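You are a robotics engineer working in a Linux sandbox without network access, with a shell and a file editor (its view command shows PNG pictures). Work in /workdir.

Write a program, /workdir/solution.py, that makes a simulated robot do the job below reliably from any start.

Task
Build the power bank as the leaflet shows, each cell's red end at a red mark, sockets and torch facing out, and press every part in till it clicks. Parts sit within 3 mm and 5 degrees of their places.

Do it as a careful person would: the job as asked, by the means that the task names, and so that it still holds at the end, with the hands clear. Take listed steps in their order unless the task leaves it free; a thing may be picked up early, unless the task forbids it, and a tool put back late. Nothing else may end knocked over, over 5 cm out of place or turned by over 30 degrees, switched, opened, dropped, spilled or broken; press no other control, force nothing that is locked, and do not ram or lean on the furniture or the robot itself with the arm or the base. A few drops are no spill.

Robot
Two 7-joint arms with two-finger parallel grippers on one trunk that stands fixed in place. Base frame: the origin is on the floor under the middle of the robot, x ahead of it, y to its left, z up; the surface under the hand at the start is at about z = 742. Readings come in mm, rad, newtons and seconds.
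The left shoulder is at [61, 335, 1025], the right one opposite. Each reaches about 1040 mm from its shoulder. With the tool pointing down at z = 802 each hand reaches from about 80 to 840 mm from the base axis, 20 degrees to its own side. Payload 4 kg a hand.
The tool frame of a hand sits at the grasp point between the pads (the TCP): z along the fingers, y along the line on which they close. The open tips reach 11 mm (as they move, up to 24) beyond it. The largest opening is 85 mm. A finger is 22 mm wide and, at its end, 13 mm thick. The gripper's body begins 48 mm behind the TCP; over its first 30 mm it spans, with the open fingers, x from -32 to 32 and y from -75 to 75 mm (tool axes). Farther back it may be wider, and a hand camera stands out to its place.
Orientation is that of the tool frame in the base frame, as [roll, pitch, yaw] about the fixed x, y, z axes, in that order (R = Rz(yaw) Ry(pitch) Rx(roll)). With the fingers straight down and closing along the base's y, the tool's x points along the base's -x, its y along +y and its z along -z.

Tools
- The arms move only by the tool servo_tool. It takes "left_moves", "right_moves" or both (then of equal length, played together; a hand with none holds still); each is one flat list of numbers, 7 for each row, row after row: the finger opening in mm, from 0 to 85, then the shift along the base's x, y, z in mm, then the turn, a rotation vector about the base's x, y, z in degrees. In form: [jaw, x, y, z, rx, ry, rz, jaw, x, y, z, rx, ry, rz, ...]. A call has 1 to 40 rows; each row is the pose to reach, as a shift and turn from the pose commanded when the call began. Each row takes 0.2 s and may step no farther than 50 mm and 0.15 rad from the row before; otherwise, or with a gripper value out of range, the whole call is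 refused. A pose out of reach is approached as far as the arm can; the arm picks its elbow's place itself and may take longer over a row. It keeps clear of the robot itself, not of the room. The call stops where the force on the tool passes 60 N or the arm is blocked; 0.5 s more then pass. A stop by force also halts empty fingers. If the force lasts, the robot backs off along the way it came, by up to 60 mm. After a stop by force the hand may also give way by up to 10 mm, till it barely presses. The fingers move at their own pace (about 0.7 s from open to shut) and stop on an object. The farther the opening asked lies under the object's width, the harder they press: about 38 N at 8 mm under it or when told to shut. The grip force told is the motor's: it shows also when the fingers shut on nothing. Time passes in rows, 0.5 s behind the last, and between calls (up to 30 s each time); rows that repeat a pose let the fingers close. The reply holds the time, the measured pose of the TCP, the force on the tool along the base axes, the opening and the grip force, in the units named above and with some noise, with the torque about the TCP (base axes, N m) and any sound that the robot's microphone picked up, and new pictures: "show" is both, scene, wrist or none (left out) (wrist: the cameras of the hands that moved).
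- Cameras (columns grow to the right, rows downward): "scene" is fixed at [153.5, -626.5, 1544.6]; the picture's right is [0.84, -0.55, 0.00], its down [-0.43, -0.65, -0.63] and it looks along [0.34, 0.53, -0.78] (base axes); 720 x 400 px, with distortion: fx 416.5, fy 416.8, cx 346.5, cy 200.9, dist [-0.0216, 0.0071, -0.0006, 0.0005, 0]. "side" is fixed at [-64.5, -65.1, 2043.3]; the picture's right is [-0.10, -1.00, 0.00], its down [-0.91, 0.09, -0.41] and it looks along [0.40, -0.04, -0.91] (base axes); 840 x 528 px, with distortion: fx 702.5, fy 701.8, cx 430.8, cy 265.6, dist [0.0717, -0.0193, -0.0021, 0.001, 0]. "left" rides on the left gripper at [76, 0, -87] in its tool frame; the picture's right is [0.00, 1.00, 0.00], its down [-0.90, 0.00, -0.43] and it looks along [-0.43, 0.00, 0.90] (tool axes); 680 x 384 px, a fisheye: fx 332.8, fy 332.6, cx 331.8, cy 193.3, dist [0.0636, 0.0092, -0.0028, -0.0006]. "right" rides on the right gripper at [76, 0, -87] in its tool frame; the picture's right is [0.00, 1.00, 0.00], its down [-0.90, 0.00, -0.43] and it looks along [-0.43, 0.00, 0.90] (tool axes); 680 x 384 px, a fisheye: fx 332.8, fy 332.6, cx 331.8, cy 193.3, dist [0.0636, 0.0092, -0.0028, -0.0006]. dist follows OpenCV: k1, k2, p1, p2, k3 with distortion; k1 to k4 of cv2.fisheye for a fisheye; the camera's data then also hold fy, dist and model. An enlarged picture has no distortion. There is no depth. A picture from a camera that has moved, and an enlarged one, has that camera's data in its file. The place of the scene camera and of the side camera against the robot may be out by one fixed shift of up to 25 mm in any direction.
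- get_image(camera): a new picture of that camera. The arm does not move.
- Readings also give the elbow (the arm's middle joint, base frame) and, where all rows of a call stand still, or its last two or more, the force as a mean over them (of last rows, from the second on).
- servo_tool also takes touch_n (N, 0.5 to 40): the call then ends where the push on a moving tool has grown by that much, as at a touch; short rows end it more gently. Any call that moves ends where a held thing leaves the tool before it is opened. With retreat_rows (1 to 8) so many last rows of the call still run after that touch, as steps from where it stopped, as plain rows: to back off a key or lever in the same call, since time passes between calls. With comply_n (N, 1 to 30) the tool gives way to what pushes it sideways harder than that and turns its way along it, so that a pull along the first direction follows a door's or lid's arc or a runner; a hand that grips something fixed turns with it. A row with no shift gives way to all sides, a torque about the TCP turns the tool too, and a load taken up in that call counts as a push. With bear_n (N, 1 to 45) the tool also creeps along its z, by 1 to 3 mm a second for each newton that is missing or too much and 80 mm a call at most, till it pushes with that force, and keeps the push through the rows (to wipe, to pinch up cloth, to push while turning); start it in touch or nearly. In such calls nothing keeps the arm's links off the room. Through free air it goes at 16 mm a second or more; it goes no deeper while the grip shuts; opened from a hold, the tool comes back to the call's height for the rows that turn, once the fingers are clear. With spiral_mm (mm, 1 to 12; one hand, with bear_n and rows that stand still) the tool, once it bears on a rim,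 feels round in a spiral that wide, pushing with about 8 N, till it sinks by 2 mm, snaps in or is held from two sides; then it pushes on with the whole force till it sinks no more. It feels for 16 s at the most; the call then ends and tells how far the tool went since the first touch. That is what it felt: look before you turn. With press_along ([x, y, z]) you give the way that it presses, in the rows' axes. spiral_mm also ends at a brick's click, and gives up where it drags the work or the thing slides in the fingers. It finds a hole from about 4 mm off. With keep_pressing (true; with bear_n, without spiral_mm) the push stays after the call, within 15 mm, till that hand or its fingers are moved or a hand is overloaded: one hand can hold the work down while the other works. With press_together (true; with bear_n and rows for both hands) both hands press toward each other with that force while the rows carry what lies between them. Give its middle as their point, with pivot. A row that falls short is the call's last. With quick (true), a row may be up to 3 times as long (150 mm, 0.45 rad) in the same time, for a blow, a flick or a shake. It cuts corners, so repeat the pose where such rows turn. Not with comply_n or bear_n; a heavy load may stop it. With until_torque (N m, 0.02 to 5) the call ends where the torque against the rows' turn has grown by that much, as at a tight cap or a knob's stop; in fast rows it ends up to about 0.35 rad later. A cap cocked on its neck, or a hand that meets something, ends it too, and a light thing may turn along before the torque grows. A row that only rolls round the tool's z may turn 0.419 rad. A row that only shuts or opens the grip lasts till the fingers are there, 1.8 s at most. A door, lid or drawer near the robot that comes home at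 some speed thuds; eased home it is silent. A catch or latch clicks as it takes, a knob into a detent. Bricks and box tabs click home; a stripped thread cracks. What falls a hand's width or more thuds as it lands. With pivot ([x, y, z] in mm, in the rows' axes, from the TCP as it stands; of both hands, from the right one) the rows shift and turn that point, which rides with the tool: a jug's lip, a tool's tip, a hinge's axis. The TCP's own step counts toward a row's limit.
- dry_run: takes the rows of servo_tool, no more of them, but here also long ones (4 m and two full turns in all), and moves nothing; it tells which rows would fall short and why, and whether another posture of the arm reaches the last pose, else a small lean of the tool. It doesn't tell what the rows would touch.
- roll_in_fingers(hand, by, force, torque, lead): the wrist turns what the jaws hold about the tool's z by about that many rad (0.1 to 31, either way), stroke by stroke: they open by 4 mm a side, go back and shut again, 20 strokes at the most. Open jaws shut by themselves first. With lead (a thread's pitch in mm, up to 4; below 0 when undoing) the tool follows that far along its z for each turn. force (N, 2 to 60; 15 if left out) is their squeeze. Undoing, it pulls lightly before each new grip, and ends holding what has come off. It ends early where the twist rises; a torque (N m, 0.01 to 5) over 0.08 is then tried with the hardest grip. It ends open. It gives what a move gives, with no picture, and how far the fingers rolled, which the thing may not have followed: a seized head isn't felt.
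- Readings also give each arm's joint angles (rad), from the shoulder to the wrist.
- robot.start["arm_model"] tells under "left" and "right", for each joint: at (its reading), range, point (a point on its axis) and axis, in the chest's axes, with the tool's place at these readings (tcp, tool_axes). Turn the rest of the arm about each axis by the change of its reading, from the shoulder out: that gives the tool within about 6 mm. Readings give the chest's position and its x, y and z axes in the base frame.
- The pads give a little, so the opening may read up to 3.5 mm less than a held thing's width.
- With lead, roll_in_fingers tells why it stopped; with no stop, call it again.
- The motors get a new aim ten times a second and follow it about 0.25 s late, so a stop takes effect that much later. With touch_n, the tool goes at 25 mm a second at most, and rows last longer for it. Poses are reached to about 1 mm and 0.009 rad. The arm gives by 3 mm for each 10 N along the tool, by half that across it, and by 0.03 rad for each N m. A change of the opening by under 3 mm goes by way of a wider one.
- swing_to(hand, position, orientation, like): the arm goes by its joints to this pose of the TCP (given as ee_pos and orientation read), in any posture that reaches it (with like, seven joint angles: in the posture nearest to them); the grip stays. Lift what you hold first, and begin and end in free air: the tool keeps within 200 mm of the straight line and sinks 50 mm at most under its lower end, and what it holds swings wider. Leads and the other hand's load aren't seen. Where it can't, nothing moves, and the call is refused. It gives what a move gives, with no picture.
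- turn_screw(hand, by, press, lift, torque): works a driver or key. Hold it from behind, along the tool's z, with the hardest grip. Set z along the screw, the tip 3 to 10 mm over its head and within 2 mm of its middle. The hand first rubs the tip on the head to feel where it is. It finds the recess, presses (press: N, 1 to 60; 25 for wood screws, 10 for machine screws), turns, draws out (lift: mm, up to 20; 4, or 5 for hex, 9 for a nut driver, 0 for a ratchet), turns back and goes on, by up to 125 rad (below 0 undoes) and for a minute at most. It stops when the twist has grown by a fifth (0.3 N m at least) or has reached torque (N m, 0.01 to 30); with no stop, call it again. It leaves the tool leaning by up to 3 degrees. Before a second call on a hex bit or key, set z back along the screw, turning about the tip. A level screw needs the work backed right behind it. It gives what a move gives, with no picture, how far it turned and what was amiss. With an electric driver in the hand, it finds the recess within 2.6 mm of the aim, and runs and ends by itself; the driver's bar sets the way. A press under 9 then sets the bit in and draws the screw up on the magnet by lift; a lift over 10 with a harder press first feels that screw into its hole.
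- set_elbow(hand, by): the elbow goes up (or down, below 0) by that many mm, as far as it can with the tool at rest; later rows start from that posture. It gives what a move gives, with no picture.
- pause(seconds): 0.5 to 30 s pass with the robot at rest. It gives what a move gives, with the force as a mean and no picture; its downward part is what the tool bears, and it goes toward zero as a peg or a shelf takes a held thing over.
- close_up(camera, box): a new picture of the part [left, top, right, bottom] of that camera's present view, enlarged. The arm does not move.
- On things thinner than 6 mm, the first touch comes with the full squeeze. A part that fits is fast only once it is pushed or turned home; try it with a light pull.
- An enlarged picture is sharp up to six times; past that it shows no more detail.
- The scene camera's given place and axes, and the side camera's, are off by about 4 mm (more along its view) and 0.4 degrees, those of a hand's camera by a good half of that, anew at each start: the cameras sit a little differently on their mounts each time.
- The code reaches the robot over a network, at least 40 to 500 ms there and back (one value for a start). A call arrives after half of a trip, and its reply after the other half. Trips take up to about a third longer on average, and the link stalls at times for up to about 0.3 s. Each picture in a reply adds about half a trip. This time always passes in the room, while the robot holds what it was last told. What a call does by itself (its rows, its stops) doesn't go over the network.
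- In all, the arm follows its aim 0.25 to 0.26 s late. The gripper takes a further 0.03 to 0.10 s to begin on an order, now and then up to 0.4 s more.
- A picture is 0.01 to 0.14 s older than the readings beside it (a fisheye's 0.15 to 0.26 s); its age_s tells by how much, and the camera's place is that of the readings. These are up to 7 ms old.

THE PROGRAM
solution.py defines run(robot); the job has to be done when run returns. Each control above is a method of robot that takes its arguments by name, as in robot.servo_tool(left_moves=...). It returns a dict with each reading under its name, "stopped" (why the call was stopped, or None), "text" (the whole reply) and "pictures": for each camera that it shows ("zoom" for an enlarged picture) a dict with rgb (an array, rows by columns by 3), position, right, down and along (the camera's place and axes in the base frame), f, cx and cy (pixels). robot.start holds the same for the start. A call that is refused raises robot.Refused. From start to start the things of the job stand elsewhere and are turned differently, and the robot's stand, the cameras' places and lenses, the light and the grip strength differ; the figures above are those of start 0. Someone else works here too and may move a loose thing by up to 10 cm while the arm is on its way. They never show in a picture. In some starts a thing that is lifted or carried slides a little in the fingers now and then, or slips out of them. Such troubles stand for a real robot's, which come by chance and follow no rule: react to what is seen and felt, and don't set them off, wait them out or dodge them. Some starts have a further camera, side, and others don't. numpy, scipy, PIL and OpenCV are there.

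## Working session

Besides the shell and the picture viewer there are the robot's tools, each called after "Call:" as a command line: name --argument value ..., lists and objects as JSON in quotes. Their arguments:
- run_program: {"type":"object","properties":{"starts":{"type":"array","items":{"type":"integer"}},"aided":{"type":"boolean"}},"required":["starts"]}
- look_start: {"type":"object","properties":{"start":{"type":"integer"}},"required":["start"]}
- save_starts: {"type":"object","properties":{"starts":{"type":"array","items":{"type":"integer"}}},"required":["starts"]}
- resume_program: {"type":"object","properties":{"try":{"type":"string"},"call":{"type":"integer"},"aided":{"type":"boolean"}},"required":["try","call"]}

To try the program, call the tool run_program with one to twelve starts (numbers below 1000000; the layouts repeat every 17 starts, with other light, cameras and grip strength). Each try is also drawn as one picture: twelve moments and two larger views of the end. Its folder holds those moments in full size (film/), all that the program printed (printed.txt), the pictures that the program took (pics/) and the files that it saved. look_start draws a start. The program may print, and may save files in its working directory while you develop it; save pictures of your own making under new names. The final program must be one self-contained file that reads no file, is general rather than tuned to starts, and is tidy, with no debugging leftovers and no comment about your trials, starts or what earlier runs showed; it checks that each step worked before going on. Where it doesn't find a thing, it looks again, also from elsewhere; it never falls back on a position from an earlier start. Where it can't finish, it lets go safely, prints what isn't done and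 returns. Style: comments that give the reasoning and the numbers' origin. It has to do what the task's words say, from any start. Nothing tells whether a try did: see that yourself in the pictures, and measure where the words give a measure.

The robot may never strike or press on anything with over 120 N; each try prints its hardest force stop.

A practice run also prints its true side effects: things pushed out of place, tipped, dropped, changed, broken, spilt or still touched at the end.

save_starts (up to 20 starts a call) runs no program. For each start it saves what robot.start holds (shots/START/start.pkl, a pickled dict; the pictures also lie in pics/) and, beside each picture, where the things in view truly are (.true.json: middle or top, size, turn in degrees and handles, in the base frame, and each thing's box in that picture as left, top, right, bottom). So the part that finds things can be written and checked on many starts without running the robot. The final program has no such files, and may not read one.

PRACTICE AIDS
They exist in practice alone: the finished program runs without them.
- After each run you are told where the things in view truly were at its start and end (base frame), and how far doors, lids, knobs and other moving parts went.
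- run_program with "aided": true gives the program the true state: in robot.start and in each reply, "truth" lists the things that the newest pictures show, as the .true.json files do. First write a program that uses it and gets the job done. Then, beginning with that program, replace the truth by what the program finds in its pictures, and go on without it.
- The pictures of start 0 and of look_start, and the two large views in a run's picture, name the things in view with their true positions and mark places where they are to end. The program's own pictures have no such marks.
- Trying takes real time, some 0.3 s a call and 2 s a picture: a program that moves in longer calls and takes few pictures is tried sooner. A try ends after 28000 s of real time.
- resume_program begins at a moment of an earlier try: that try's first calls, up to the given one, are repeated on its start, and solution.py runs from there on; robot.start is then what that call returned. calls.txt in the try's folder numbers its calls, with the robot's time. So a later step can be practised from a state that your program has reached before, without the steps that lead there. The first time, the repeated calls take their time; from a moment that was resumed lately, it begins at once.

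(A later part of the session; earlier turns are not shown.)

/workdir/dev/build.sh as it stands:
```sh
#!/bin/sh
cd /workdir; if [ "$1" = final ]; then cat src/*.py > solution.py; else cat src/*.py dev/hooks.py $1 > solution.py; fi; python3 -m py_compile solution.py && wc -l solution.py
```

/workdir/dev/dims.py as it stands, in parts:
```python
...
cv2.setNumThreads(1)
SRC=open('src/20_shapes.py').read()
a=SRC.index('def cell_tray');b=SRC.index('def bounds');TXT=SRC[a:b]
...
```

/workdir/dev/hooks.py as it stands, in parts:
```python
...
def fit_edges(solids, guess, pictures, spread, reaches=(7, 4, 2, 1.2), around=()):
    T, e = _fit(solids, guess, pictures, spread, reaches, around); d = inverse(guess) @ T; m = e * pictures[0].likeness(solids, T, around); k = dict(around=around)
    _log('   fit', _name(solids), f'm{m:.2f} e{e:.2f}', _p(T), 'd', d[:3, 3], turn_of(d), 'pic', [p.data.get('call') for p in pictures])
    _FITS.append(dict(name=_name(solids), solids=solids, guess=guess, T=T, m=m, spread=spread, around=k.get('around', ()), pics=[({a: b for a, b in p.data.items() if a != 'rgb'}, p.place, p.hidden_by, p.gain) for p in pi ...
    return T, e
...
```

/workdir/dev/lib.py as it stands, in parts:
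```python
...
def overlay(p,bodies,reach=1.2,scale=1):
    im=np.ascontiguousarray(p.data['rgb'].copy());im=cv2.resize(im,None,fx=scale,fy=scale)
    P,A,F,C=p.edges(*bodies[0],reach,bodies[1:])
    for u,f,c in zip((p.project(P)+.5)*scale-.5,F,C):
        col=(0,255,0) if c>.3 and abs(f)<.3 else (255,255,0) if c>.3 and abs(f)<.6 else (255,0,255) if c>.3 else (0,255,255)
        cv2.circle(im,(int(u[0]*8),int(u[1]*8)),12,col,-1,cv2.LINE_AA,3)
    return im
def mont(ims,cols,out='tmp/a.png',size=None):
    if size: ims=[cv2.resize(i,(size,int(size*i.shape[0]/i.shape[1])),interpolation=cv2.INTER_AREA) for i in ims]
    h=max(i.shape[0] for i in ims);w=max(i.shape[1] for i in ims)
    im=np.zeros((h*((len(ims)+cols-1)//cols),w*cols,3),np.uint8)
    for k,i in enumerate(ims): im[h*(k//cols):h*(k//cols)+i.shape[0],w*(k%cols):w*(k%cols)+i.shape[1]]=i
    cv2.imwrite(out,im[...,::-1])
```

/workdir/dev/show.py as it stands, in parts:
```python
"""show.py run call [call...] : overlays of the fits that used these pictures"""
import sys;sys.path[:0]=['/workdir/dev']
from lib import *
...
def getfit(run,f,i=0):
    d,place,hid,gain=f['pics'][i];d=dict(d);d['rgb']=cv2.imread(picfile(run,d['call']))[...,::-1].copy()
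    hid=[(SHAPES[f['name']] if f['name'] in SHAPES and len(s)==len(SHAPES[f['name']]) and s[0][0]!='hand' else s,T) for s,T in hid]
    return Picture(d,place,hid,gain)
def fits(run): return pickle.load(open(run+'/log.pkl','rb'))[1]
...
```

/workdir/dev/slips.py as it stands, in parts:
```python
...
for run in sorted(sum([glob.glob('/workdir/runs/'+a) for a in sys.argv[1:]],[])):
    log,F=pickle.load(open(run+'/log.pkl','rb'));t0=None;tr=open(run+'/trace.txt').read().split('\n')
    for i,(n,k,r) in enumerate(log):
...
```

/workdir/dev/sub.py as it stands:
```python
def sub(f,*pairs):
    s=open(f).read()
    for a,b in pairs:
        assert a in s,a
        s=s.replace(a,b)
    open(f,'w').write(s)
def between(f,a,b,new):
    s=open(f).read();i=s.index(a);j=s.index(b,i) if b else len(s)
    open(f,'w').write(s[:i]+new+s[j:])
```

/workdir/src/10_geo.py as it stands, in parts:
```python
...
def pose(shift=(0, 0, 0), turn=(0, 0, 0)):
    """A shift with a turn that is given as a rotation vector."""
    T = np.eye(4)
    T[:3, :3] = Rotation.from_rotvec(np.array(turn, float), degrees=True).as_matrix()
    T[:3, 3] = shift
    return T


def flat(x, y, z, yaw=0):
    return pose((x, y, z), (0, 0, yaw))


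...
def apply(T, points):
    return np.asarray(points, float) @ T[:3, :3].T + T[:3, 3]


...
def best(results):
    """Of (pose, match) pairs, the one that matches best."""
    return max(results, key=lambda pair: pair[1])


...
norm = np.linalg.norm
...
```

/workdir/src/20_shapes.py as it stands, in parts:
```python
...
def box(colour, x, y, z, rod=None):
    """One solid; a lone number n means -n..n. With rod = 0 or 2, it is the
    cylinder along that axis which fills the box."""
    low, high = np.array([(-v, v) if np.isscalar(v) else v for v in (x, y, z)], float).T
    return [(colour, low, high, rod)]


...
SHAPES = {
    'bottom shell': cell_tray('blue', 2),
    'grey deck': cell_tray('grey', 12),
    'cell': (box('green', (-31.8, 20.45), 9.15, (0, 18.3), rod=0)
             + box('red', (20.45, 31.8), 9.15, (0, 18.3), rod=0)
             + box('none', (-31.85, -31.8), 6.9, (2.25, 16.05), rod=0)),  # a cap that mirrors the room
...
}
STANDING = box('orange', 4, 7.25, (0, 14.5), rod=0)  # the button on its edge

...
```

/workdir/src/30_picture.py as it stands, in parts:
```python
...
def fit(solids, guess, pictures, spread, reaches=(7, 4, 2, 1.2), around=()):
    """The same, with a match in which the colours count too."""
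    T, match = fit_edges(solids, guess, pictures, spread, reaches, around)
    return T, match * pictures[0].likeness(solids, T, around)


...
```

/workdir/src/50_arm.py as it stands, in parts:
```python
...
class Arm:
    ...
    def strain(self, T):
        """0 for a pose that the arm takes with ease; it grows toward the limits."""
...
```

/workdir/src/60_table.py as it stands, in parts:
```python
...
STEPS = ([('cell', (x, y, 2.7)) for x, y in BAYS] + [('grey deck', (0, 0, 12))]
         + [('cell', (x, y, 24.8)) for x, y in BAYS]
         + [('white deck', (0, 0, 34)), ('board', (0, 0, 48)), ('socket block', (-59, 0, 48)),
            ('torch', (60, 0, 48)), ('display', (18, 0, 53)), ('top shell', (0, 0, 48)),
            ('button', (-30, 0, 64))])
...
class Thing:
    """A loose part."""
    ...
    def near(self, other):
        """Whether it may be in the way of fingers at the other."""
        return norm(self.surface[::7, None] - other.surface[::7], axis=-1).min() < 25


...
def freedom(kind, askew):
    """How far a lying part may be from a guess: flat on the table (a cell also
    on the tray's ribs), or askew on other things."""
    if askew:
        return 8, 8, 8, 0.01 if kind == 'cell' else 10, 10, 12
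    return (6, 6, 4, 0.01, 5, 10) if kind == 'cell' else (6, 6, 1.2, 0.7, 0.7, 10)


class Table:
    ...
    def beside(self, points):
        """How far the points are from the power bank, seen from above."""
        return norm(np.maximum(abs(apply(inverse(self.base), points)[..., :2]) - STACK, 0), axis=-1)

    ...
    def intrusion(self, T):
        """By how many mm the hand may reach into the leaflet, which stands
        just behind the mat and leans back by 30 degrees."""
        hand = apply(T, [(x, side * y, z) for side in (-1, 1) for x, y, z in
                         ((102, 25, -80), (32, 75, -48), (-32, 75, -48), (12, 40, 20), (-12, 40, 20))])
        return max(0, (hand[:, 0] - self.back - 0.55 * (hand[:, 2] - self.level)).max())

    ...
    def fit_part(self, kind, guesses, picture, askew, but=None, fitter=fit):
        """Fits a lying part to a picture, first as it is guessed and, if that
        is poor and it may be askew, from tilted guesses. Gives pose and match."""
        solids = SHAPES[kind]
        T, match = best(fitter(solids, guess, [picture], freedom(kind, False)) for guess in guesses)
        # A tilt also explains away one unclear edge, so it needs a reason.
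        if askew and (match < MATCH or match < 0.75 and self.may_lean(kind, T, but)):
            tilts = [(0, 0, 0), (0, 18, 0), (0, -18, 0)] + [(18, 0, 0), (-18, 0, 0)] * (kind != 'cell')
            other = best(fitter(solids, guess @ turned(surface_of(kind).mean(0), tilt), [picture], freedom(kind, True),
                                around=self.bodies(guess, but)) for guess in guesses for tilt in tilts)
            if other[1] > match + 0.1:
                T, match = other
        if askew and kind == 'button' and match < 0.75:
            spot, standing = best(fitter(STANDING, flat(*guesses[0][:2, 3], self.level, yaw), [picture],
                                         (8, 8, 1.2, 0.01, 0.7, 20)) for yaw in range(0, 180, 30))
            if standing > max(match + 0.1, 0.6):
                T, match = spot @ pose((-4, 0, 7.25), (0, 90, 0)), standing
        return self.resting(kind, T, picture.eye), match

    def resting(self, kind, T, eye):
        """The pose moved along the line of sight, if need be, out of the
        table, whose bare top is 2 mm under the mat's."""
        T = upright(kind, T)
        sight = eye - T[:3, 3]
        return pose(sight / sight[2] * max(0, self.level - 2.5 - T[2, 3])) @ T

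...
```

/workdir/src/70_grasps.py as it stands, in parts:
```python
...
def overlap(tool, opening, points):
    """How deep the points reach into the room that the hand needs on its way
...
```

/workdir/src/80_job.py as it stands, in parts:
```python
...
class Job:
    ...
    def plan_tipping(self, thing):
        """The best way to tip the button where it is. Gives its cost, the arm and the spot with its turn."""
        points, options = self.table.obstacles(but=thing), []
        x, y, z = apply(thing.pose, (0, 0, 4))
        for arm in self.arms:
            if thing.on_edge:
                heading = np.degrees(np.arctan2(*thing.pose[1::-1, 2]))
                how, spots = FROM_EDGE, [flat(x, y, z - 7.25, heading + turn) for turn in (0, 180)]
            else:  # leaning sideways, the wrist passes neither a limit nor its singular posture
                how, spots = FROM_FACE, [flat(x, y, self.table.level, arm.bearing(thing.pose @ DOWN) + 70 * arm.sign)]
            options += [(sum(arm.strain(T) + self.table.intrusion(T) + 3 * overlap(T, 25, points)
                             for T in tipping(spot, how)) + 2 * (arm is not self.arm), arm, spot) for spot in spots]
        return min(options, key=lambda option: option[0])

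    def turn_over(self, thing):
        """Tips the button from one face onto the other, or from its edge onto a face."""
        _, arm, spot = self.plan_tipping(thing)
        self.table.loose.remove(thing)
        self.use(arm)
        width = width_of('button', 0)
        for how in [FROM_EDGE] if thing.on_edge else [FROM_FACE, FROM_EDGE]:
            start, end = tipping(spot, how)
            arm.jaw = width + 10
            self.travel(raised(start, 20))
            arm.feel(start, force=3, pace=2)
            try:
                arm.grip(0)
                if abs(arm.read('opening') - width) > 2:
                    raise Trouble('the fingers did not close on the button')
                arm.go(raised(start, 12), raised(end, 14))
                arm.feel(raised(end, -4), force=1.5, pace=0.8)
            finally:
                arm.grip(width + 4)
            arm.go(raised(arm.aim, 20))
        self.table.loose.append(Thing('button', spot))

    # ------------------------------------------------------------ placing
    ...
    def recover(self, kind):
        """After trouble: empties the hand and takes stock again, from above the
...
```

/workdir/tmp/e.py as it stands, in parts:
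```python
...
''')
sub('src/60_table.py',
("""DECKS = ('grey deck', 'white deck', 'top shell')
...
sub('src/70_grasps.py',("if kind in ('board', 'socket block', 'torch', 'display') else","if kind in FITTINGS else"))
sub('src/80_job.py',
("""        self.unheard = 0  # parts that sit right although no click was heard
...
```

```bash
cd /workdir; cat > dev/edge.py <<'E'
import sys; sys.path[:0]=['/workdir/dev']
from show import *
ims=[]
for run in sorted(glob.glob('/workdir/runs/03[67]_start26*'))+['/workdir/runs/035_start265']:
    F=fits(run); seen=set()
    lev=[float(l.split()[-1]) for l in open(run+'/trace.txt') if '] level' in l][-1]
    for f in F:
        c=f['pics'][0][0]['call']
        if f['name']!='button' or c in seen or len(f['pics'])>1: continue
        seen.add(c)
        try: p=getfit(run,f)
        except Exception as e: print('nopic',c); continue
        g=f['guess']
        if any(h[0][0][0]=='orange' for h in p.hidden_by): continue
        g=flat(*apply(g,(0,0,4))[:2],lev)
        T,m=fit(SHAPES['button'],g,[p],freedom('button',False)); e=fit_edges(SHAPES['button'],g,[p],freedom('button',False))[1]
        S,s=best(fit(STANDING,flat(*g[:2,3],lev,yaw),[p],(8,8,1.2,.01,.7,20)) for yaw in range(0,180,30))
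        se=max(fit_edges(STANDING,flat(*g[:2,3],lev,yaw),[p],(8,8,1.2,.01,.7,20))[1] for yaw in range(0,180,30))
        print(run[-12:],c,f'd{norm(p.eye-g[:3,3]):.0f} flat {m:.2f} e{e:.2f} stand {s:.2f} e{se:.2f} z{S[2,3]-lev:.1f} off{norm((S-g)[:2,3]):.0f}', '<<' if m<.75 else '')
        if m<.75:
            im=overlay(p,[(STANDING,S)]); cv2.putText(im,f"{run[-12:-9]} {run[-3:]} {c} f{m:.2f} s{s:.2f}",(5,32),0,1.1,(255,255,255),2); ims.append(im)
mont(ims,6,size=230)
E
python3 dev/edge.py
```

```text
036_start262 88 d350 flat 0.99 e1.00 stand 0.60 e0.61 z-0.0 off0 
036_start262 151 d204 flat 1.00 e1.00 stand 0.51 e0.51 z0.0 off1 
036_start262 156 d160 flat 1.00 e1.00 stand 0.75 e0.75 z-0.1 off1 
036_start262 183 d209 flat 0.01 e0.07 stand 0.06 e0.19 z0.0 off7 <<
036_start262 192 d284 flat 0.52 e0.53 stand 0.75 e0.76 z0.2 off1 <<
036_start262 195 d204 flat 0.45 e0.51 stand 0.74 e0.74 z0.2 off1 <<
036_start262 200 d159 flat 0.73 e0.73 stand 1.00 e1.00 z1.1 off1 <<
036_start262 214 d206 flat 0.36 e0.39 stand 0.76 e0.77 z0.1 off1 <<
036_start262 229 d276 flat 0.34 e0.42 stand 0.77 e0.77 z0.1 off1 <<
036_start262 237 d208 flat 0.28 e0.31 stand 0.79 e0.79 z0.2 off3 <<
036_start262 243 d169 flat 0.62 e0.66 stand 0.97 e0.98 z0.7 off1 <<
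036_start265 72 d387 flat 0.99 e1.00 stand 0.69 e0.69 z-0.0 off2 
036_start265 156 d197 flat 0.99 e1.00 stand 0.45 e0.46 z-0.0 off2 
036_start265 161 d152 flat 1.00 e1.00 stand 0.63 e0.63 z-0.1 off2 
036_start265 192 d197 flat 0.82 e1.00 stand 0.42 e0.59 z-0.0 off3 
036_start265 196 d153 flat 0.98 e1.00 stand 0.71 e0.72 z-0.1 off1 
036_start265 227 d206 flat 0.99 e1.00 stand 0.45 e0.46 z-0.0 off5 
036_start265 231 d162 flat 0.99 e1.00 stand 0.67 e0.68 z-0.1 off2 
037_start262 91 d351 flat 0.99 e1.00 stand 0.60 e0.61 z0.0 off0 
037_start262 162 d203 flat 0.99 e1.00 stand 0.47 e0.48 z-0.0 off1 
037_start262 167 d160 flat 0.99 e1.00 stand 0.77 e0.77 z-0.1 off1 
037_start262 196 d289 flat 0.94 e1.00 stand 0.71 e0.73 z0.0 off1 
037_start262 200 d208 flat 0.96 e1.00 stand 0.54 e0.59 z-0.0 off1 
037_start262 205 d160 flat 0.99 e1.00 stand 0.72 e0.73 z-0.1 off1 
037_start262 233 d203 flat 0.00 e0.04 stand 0.46 e0.46 z0.0 off9 <<
037_start262 254 d285 flat 0.96 e1.00 stand 0.64 e0.67 z0.0 off2 
037_start262 257 d209 flat 0.99 e1.00 stand 0.59 e0.60 z-0.0 off1 
037_start262 262 d160 flat 0.99 e1.00 stand 0.70 e0.70 z-0.1 off1 
037_start262 290 d203 flat 0.39 e0.45 stand 0.81 e0.82 z-0.0 off4 <<
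037_start262 297 d164 flat 0.48 e0.53 stand 0.94 e0.95 z0.3 off3 <<
037_start265 69 d386 flat 0.99 e1.00 stand 0.69 e0.69 z-0.1 off2 
037_start265 147 d205 flat 0.99 e1.00 stand 0.45 e0.46 z-0.0 off2 
037_start265 153 d162 flat 0.99 e1.00 stand 0.67 e0.68 z-0.1 off2 
037_start265 181 d197 flat 0.02 e0.08 stand 0.09 e0.23 z0.0 off1 <<
037_start265 191 d273 flat 0.84 e1.00 stand 0.48 e0.60 z0.0 off1 
037_start265 195 d197 flat 0.82 e1.00 stand 0.44 e0.60 z0.0 off0 
037_start265 200 d153 flat 0.98 e1.00 stand 0.73 e0.75 z-0.1 off1 
037_start265 226 d198 flat 0.02 e0.04 stand 0.48 e0.48 z0.0 off9 <<
037_start265 231 d159 flat 0.97 e1.00 stand 0.73 e0.77 z-0.0 off1 
037_start265 257 d197 flat 0.33 e0.39 stand 0.81 e0.82 z0.3 off4 <<
037_start265 277 d280 flat 0.44 e0.44 stand 0.99 e1.00 z0.3 off1 <<
037_start265 290 d202 flat 0.99 e1.00 stand 0.52 e0.53 z0.0 off4 
037_start265 296 d157 flat 0.99 e1.00 stand 0.67 e0.68 z-0.1 off1 
037_start265 328 d205 flat 0.01 e0.06 stand 0.53 e0.59 z0.1 off8 <<
037_start265 334 d166 flat 0.97 e0.98 stand 0.68 e0.68 z-0.0 off2 
037_start265 363 d205 flat 0.00 e0.04 stand 0.41 e0.41 z0.1 off11 <<
037_start265 385 d287 flat 0.99 e1.00 stand 0.66 e0.67 z0.0 off4 
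037_start265 389 d214 flat 0.99 e1.00 stand 0.49 e0.50 z0.0 off4 
037_start265 394 d169 flat 0.99 e1.00 stand 0.75 e0.75 z-0.1 off1 
037_start265 423 d204 flat 0.29 e0.34 stand 0.85 e0.86 z0.1 off2 <<
037_start265 443 d210 flat 1.00 e1.00 stand 0.48 e0.48 z0.0 off3 
037_start265 449 d164 flat 0.99 e1.00 stand 0.75 e0.75 z-0.1 off1 
035_start265 72 d386 flat 0.99 e1.00 stand 0.69 e0.70 z-0.0 off2 
035_start265 199 d198 flat 0.99 e1.00 stand 0.45 e0.47 z-0.0 off2 
035_start265 204 d154 flat 1.00 e1.00 stand 0.65 e0.65 z-0.1 off2 
035_start265 218 d278 flat 0.88 e1.00 stand 0.52 e0.65 z0.0 off1 
035_start265 277 d202 flat 0.89 e1.00 stand 0.56 e0.71 z-0.0 off1 
035_start265 374 d391 flat 0.69 e0.75 stand 0.67 e0.71 z-0.0 off1 <<
035_start265 1110 d196 flat 0.83 e1.00 stand 0.43 e0.60 z0.0 off1 
035_start265 1115 d152 flat 0.97 e1.00 stand 0.71 e0.75 z-0.1 off1 
035_start265 1200 d281 flat 0.00 e0.00 stand 0.02 e0.09 z0.1 off11 <<
035_start265 1203 d262 flat 0.02 e0.06 stand 0.28 e0.38 z0.0 off7 <<
035_start265 1208 d213 flat 0.00 e0.00 stand 0.00 e0.00 z0.0 off0 <<
035_start265 1273 d266 flat 0.01 e0.05 stand 0.07 e0.13 z0.1 off9 <<
035_start265 1278 d218 flat 0.00 e0.00 stand 0.00 e0.00 z0.0 off0 <<
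035_start265 1345 d274 flat 0.35 e0.46 stand 0.89 e0.90 z0.1 off2 <<
035_start265 1348 d198 flat 0.34 e0.43 stand 0.84 e0.85 z0.2 off2 <<
035_start265 1353 d157 flat 0.36 e0.39 stand 0.93 e0.95 z0.4 off1 <<
035_start265 1366 d199 flat 0.45 e0.51 stand 0.82 e0.83 z0.1 off2 <<
035_start265 1375 d251 flat 0.43 e0.48 stand 0.81 e0.82 z0.1 off1 <<
035_start265 1377 d251 flat 0.43 e0.48 stand 0.83 e0.84 z0.1 off2 <<
035_start265 1380 d211 flat 0.49 e0.54 stand 0.85 e0.87 z0.3 off3 <<
035_start265 1386 d160 flat 0.00 e0.00 stand 0.00 e0.00 z0.1 off4 <<
035_start265 1396 d275 flat 0.51 e0.55 stand 0.90 e0.92 z0.2 off2 <<
035_start265 1399 d197 flat 0.36 e0.45 stand 0.82 e0.83 z0.1 off1 <<
035_start265 1408 d251 flat 0.40 e0.45 stand 0.81 e0.83 z0.1 off1 <<
035_start265 1410 d250 flat 0.41 e0.47 stand 0.81 e0.83 z0.1 off2 <<
035_start265 1413 d209 flat 0.44 e0.45 stand 0.89 e0.90 z0.3 off3 <<
035_start265 1418 d160 flat 0.39 e0.48 stand 0.86 e0.92 z0.2 off1 <<
035_start265 1433 d200 flat 0.45 e0.48 stand 0.81 e0.82 z0.2 off1 <<
035_start265 1439 d156 flat 0.00 e0.00 stand 0.00 e0.00 z0.0 off0 <<
035_start265 1448 d275 flat 0.52 e0.56 stand 0.90 e0.92 z0.2 off2 <<
035_start265 1451 d196 flat 0.34 e0.43 stand 0.78 e0.79 z0.2 off1 <<
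035_start265 1456 d156 flat 0.55 e0.60 stand 0.88 e0.90 z0.4 off0 <<
035_start265 1515 d275 flat 0.01 e0.11 stand 0.04 e0.22 z0.0 off7 <<
035_start265 1518 d261 flat 0.58 e0.58 stand 0.34 e0.36 z-0.0 off6 <<
035_start265 1528 d268 flat 0.54 e0.56 stand 0.35 e0.36 z-0.0 off4 <<
035_start265 1535 d272 flat 0.01 e0.09 stand 0.03 e0.20 z0.0 off11 <<
035_start265 1543 d283 flat 0.00 e0.00 stand 0.00 e0.00 z0.0 off0 <<
035_start265 1547 d261 flat 0.24 e0.24 stand 0.54 e0.55 z0.0 off6 <<
035_start265 1552 d216 flat 0.00 e0.00 stand 0.00 e0.00 z0.0 off0 <<
```

View /workdir/tmp/a.png

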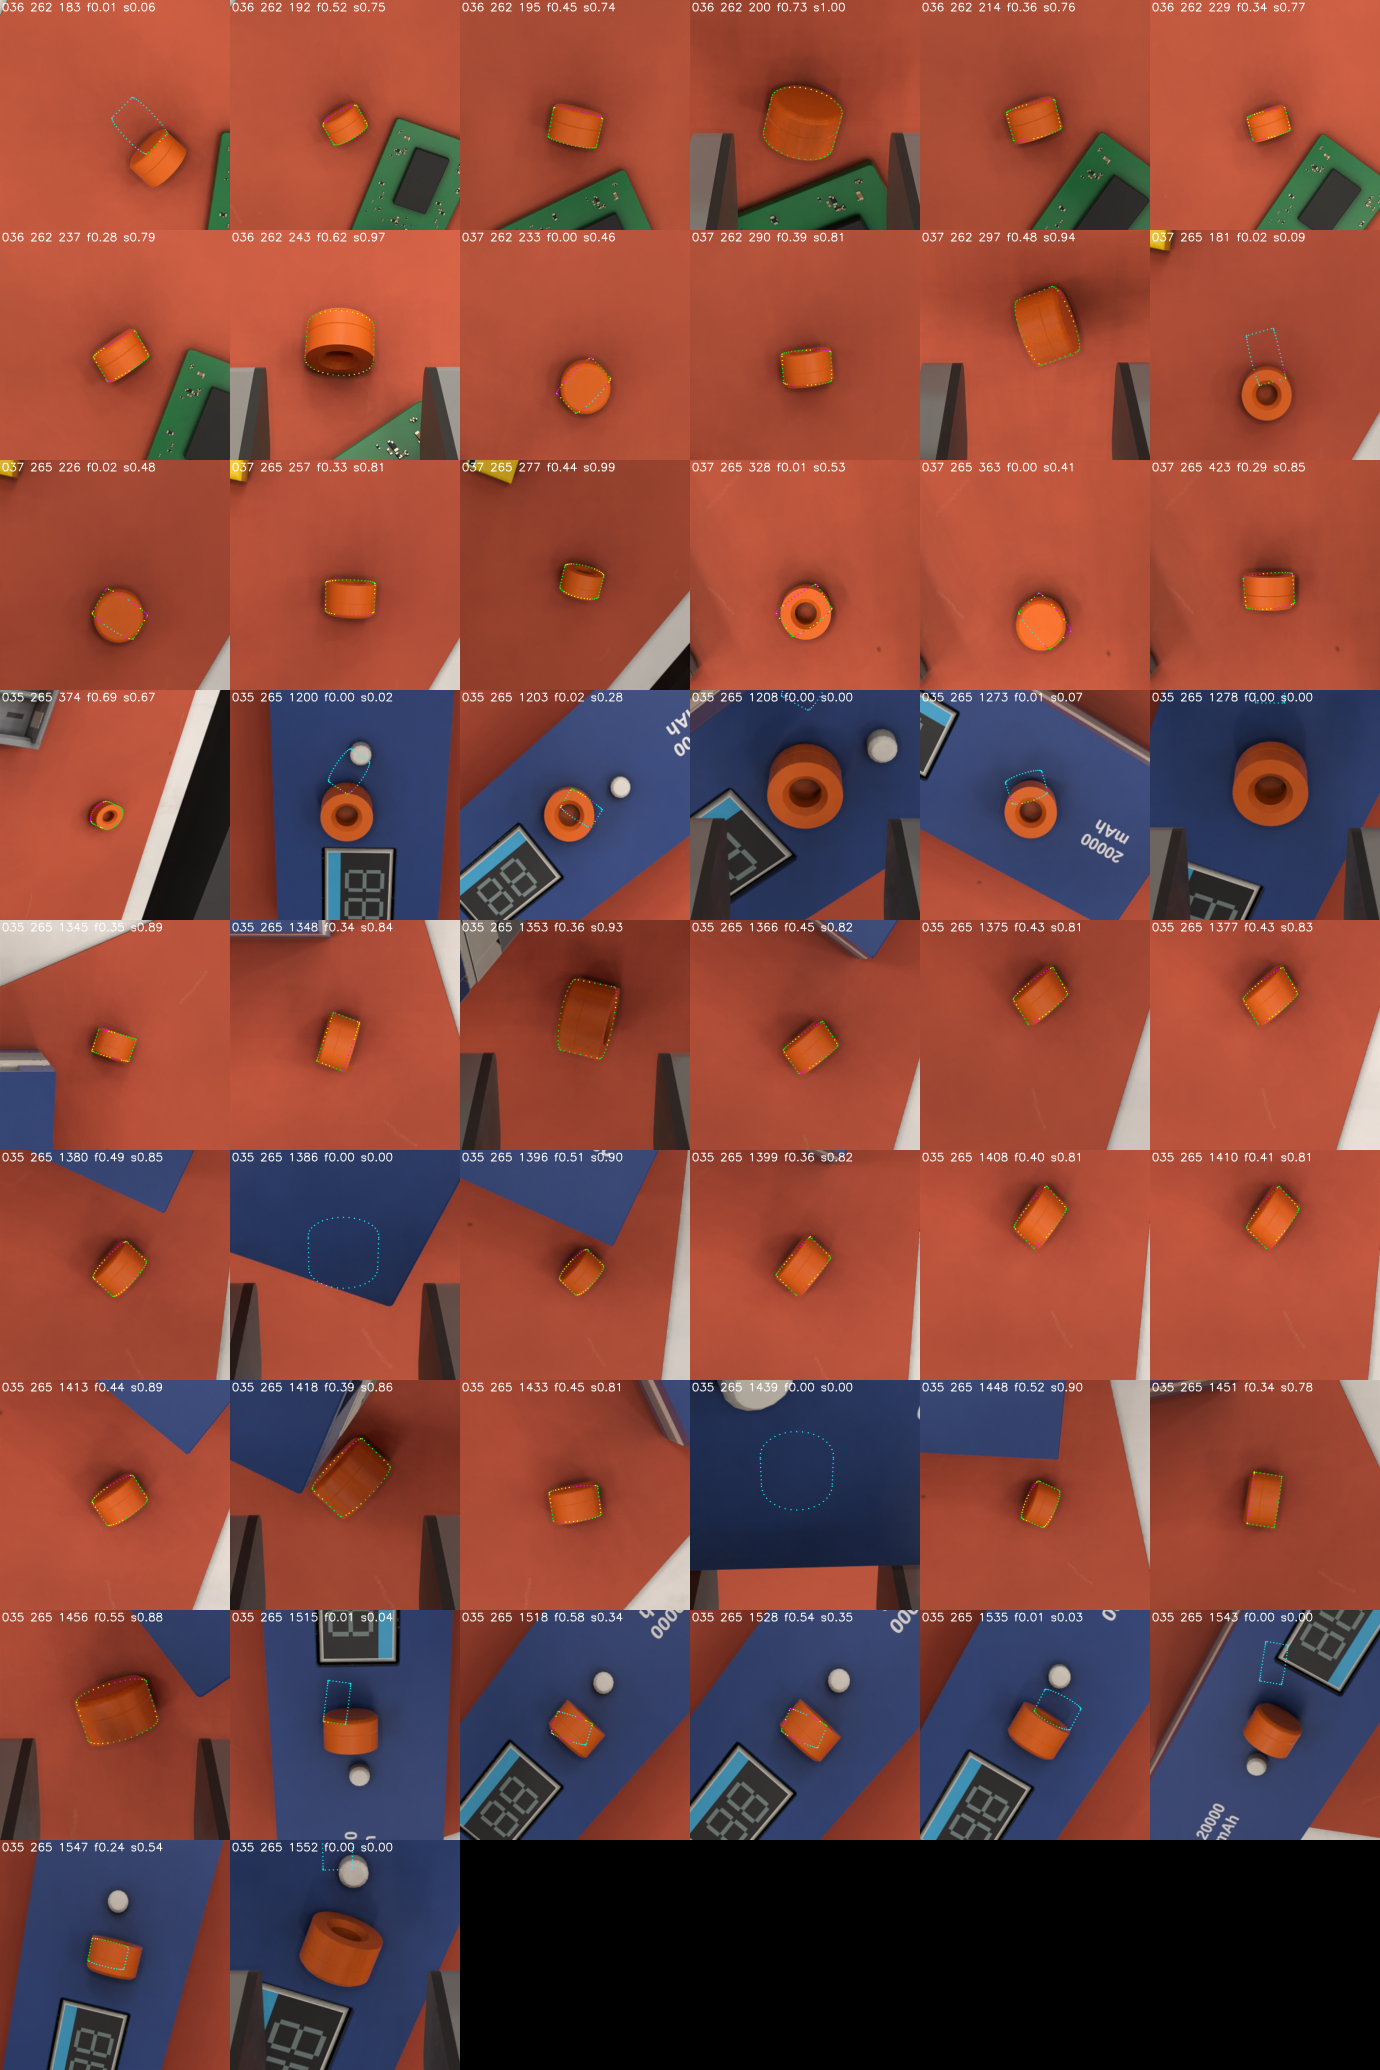

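```bash
cd /workdir; python3 - <<'E'
import sys; sys.path[:0]=['dev']
from sub import *
sub('src/20_shapes.py', ("STANDING = box('orange', 4, 7.25", "STANDING = box('orange', 4.3, 7.25"))
sub('src/60_table.py',
("""        if askew and kind == 'button' and match < 0.75:
            spot, standing = best(fitter(STANDING, flat(*guesses[0][:2, 3], self.level, yaw), [picture],
                                         (8, 8, 1.2, 0.01, 0.7, 20)) for yaw in range(0, 180, 30))
            if standing > max(match + 0.1, 0.6):
                T, match = spot @ pose((-4, 0, 7.25), (0, 90, 0)), standing
        return self.resting(kind, T, picture.eye), match
""", """        if askew and kind == 'button' and match < 0.75:
            other = self.fit_standing(guesses[0][:3, 3], picture, fitter)
            if other[1] > max(match + 0.1, 0.65):  # a flat button matches by up to 0.55 in this way
                T, match = other
        return self.resting(kind, T, picture.eye), match

    def fit_standing(self, near, picture, fitter):
        \"\"\"Fits the button as it stands on its edge, on the table or on the top shell.\"\"\"
        ground = self.level + dict(STEPS)['button'][2] * (self.beside(near) == 0)
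        T, match = best(fitter(STANDING, flat(*near[:2], ground, yaw), [picture], (8, 8, 1.2, 0.01, 0.7, 20))
                        for yaw in range(0, 180, 30))
        return T @ pose((-4, 0, 7.25), (0, 90, 0)), match
"""))
sub('src/80_job.py',
("""            options += [(sum(arm.strain(T) + self.table.intrusion(T) + 3 * overlap(T, 25, points)
                             for T in tipping(spot, how)) + 2 * (arm is not self.arm), arm, spot) for spot in spots]
""", """            cost = 2 * (arm is not self.arm) + max(0, 350 - x) / 5  # near the trunk, the elbow has no play for it
            options += [(cost + sum(arm.strain(T) + self.table.intrusion(T) + 3 * overlap(T, 25, points)
                                    for T in tipping(spot, how)), arm, spot) for spot in spots]
"""),
("""        \"\"\"Tips the button from one face onto the other, or from its edge onto a face.\"\"\"
""", """        \"\"\"Tips the button from one face onto the other, or from its edge onto a face.
        It topples in the end, so it has to be looked for anew.\"\"\"
"""),
("""        self.table.loose.append(Thing('button', spot))
""", """        self.recover('button')
"""))
E
sed -i 's/S,s=best(fit(STANDING,flat(\*g\[:2,3\],lev,yaw)/S,s=best(fit(STANDING,flat(*g[:2,3],lev,yaw)/' dev/edge.py; python3 dev/edge.py | grep '<<' | head -24; dev/build.sh dev/exp8.py
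```

```text
036_start262 183 d209 flat 0.01 e0.07 stand 0.06 e0.19 z0.0 off6 <<
036_start262 192 d284 flat 0.52 e0.53 stand 1.00 e1.00 z0.1 off0 <<
036_start262 195 d204 flat 0.45 e0.51 stand 1.00 e1.00 z0.4 off1 <<
036_start262 200 d159 flat 0.73 e0.73 stand 0.99 e1.00 z0.7 off1 <<
036_start262 214 d206 flat 0.36 e0.39 stand 1.00 e1.00 z0.3 off1 <<
036_start262 229 d276 flat 0.34 e0.42 stand 1.00 e1.00 z0.2 off1 <<
036_start262 237 d208 flat 0.28 e0.31 stand 1.00 e1.00 z0.3 off3 <<
036_start262 243 d169 flat 0.62 e0.66 stand 0.98 e1.00 z0.6 off1 <<
037_start262 233 d203 flat 0.00 e0.04 stand 0.50 e0.51 z0.1 off9 <<
037_start262 290 d203 flat 0.39 e0.45 stand 0.99 e1.00 z0.2 off4 <<
037_start262 297 d164 flat 0.48 e0.53 stand 0.98 e1.00 z0.4 off3 <<
037_start265 181 d197 flat 0.02 e0.08 stand 0.07 e0.19 z0.0 off1 <<
037_start265 226 d198 flat 0.02 e0.04 stand 0.46 e0.47 z0.1 off9 <<
037_start265 257 d197 flat 0.33 e0.39 stand 0.99 e1.00 z0.3 off4 <<
037_start265 277 d280 flat 0.44 e0.44 stand 1.00 e1.00 z0.2 off1 <<
037_start265 328 d205 flat 0.01 e0.06 stand 0.53 e0.61 z0.1 off8 <<
037_start265 363 d205 flat 0.00 e0.04 stand 0.49 e0.49 z0.0 off11 <<
037_start265 423 d204 flat 0.29 e0.34 stand 0.99 e1.00 z0.3 off2 <<
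035_start265 374 d391 flat 0.69 e0.75 stand 0.71 e0.77 z-0.0 off1 <<
035_start265 1200 d281 flat 0.00 e0.00 stand 0.02 e0.10 z0.1 off11 <<
035_start265 1203 d262 flat 0.02 e0.06 stand 0.24 e0.37 z0.0 off7 <<
035_start265 1208 d213 flat 0.00 e0.00 stand 0.00 e0.00 z0.0 off0 <<
035_start265 1273 d266 flat 0.01 e0.05 stand 0.06 e0.13 z0.0 off9 <<
035_start265 1278 d218 flat 0.00 e0.00 stand 0.00 e0.00 z0.0 off0 <<
1871 solution.py
```

```bash
cd /workdir; python3 - <<'E'
import sys; sys.path[:0]=['dev']
from sub import *
sub('src/60_table.py', ("if other[1] > max(match + 0.1, 0.65):  # a flat button matches by up to 0.55 in this way", "if other[1] > 0.82:  # about 1 if it stands, and up to 0.77 if it lies flat"))
E
dev/build.sh dev/exp8.py
```

```text
1871 solution.py
```

Call:
run_program --starts '[262,265]'

```text
start 262: the program ran to its end; ended at 920 s after 462 calls; force stops 0; side effects: none; picture: runs/038_start262/film.png
truly, at the start (base frame, mm): blue bottom shell middle [320.0, -58.0, 751.0], turned -94.0 degrees; green cell middle [253.0, 221.0, 751.0], turned -48.0 degrees; green cell middle [393.0, 235.0, 755.0], turned 86.0 degrees; green cell middle [443.0, 232.0, 755.0], turned 86.0 degrees; green cell middle [461.0, 188.0, 755.0], turned -7.0 degrees; grey cell deck middle [405.0, -165.0, 756.0], turned 85.0 degrees; green cell middle [225.0, -58.0, 751.0], turned 134.0 degrees; green cell middle [371.0, 165.0, 757.0], turned -52.0 degrees; green cell middle [334.0, 64.0, 751.0], turned 0.0 degrees; green cell middle [519.0, 84.0, 751.0], turned -170.0 degrees; white board deck middle [521.0, -76.0, 751.0], turned -97.0 degrees; green charger board middle [378.0, -305.0, 747.0], turned -154.0 degrees; black socket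 block middle [302.0, -428.0, 745.0], turned 116.0 degrees; yellow torch middle [392.0, -43.0, 748.0], turned 104.0 degrees; charge display middle [315.0, -218.0, 747.0], turned 157.0 degrees; blue top shell middle [505.0, -298.0, 752.0], turned -95.0 degrees
truly, at the end (base frame, mm): blue bottom shell middle [320.0, -58.0, 751.0], turned -94.0 degrees; green cell middle [253.0, 221.0, 751.0], turned -48.0 degrees; green cell middle [393.0, 235.0, 755.0], turned 86.0 degrees; green cell middle [443.0, 232.0, 755.0], turned 86.0 degrees; green cell middle [461.0, 188.0, 755.0], turned -7.0 degrees; grey cell deck middle [405.0, -165.0, 756.0], turned 85.0 degrees; green cell middle [225.0, -58.0, 751.0], turned 134.0 degrees; green cell middle [371.0, 165.0, 757.0], turned -52.0 degrees; green cell middle [334.0, 64.0, 751.0], turned 0.0 degrees; green cell middle [519.0, 84.0, 751.0], turned -170.0 degrees; white board deck middle [521.0, -76.0, 751.0], turned -97.0 degrees; green charger board middle [378.0, -305.0, 747.0], turned -154.0 degrees; black socket block middle [302.0, -428.0, 745.0], turned 116.0 degrees; yellow torch middle [392.0, -43.0, 748.0], turned 104.0 degrees; charge display middle [315.0, -218.0, 747.0], turned 157.0 degrees; blue top shell middle [505.0, -298.0, 752.0], turned -95.0 degrees
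hole 0.99 0
full
turn False left 1
hole 0.53 0
full
turn False left 1
hole 1.02 0
half
turn False left 1
turn True left 0
hole 0.99 0
full left
turn False left 0
hole 0.55 0
full left
turn False left 1
hole 0.99 0
half
turn False left 1
turn True left 0
hole 0.99 0
The power bank is built.

start 265: the program ran to its end; ended at 975 s after 463 calls; force stops 0; side effects: none; picture: runs/038_start265/film.png
truly, at the start (base frame, mm): blue bottom shell middle [326.0, 0.0, 751.0], turned -94.0 degrees; green cell middle [228.0, 314.0, 751.0], turned 91.0 degrees; green cell middle [330.0, 260.0, 755.0], turned 90.0 degrees; green cell middle [402.0, 286.0, 755.0], turned 84.0 degrees; green cell middle [491.0, 230.0, 751.0], turned -39.0 degrees; grey cell deck middle [407.0, 3.0, 756.0], turned -89.0 degrees; green cell middle [241.0, 18.0, 751.0], turned -10.0 degrees; green cell middle [305.0, 96.0, 751.0], turned 155.0 degrees; green cell middle [380.0, 170.0, 755.0], turned -90.0 degrees; green cell middle [430.0, 170.0, 755.0], turned 90.0 degrees; white board deck middle [538.0, 49.0, 751.0], turned -91.0 degrees; green charger board middle [315.0, -257.0, 747.0], turned 138.0 degrees; black socket block middle [462.0, -392.0, 745.0], turned 125.0 degrees; yellow torch middle [299.0, -144.0, 748.0], turned 17.0 degrees; charge display middle [299.0, -342.0, 747.0], turned -137.0 degrees; blue top shell middle [512.0, -184.0, 752.0], turned -102.0 degrees
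truly, at the end (base frame, mm): blue bottom shell middle [326.0, 0.0, 751.0], turned -94.0 degrees; green cell middle [228.0, 314.0, 751.0], turned 91.0 degrees; green cell middle [330.0, 260.0, 755.0], turned 90.0 degrees; green cell middle [402.0, 286.0, 755.0], turned 84.0 degrees; green cell middle [491.0, 230.0, 751.0], turned -39.0 degrees; grey cell deck middle [407.0, 3.0, 756.0], turned -89.0 degrees; green cell middle [241.0, 18.0, 751.0], turned -10.0 degrees; green cell middle [305.0, 96.0, 751.0], turned 155.0 degrees; green cell middle [380.0, 170.0, 755.0], turned -90.0 degrees; green cell middle [430.0, 170.0, 755.0], turned 90.0 degrees; white board deck middle [538.0, 49.0, 751.0], turned -91.0 degrees; green charger board middle [315.0, -257.0, 747.0], turned 138.0 degrees; black socket block middle [462.0, -392.0, 745.0], turned 125.0 degrees; yellow torch middle [299.0, -144.0, 748.0], turned 17.0 degrees; charge display middle [299.0, -342.0, 747.0], turned -137.0 degrees; blue top shell middle [512.0, -184.0, 752.0], turned -102.0 degrees
hole 1.0 0
full
turn False right 4
hole 0.45 0
full
turn False right 2
hole 0.99 0
half
turn False right 2
turn True right 2
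hole 0.59 0
full left
turn False left 3
hole 0.63 0
full left
turn False left 4
trouble the left arm was stopped on its way
hole 0.61 0
half
turn False left 4
turn True left 0
hole 0.59 0
The power bank is built.
```

```bash
cd /workdir; grep -n -B8 -A6 "STOPPED" runs/038_start265/trace.txt | cut -c1-220 | head -50
```

```text
301-[352 743]    feel 3 touch tool-goal [-0.46 -0.    9.22] z 768.4 F [-0.5  0.5 -0.1]
302-[352 743] let_go
303-[353 744]    grip 22 22.0 F [-0.8  0.9  1. ]
304-[353 744]       q left [ 36.  54. -12.  77.  13.  51. 127.] [478.2 -63.7 767.6] y-179.2 t0.2
305-[354 745] turn_over False [477.46 -64.02 742.32] y-0.0 t0.2 4.283057067830725
306-[357 762]    feel 3 free tool-goal [0.73 0.1  0.19] z 767.9 F [-0.5  0.7  0. ]
307-[358 763]    grip 0 14.7 F [-1.8 -0.3  1.4]
308-[358 763]       q left [ 35.  56.  19.  87. -63.  60. -46.] [482.1 -54.9 768.2] y66.5 t35.1
309:[359 766]    STOPPED stopped in row 11 (left hand): the held thing left the tool; the commanded pose is now the measured one
310-[359 766] TROUBLE in go the left arm was stopped on its way
311-[360 767]    grip 18 18.6 F [-0.5 -0.3  0.2]
312-[360 767]       q left [ 60.  55.  36.  80. -41.  57. -78.] [477.  -66.1 777.7] y64.8 t4.6
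313-[360 767] recover
314-[361 769]    go left [ 1.99  3.83 -0.62] [ 60.  53.  37.  80. -40.  59. -78.] F [-0.1  0.8  0.5]
315-[362 770]    go left [ 1.99  3.43 -0.42] [ 61.  51.  38.  79. -38.  62. -80.] F [ 0.3 -0.1  0.4]
```

```bash
cd /workdir; dev/build.sh dev/shuffle.py
```

```text
1896 solution.py
```

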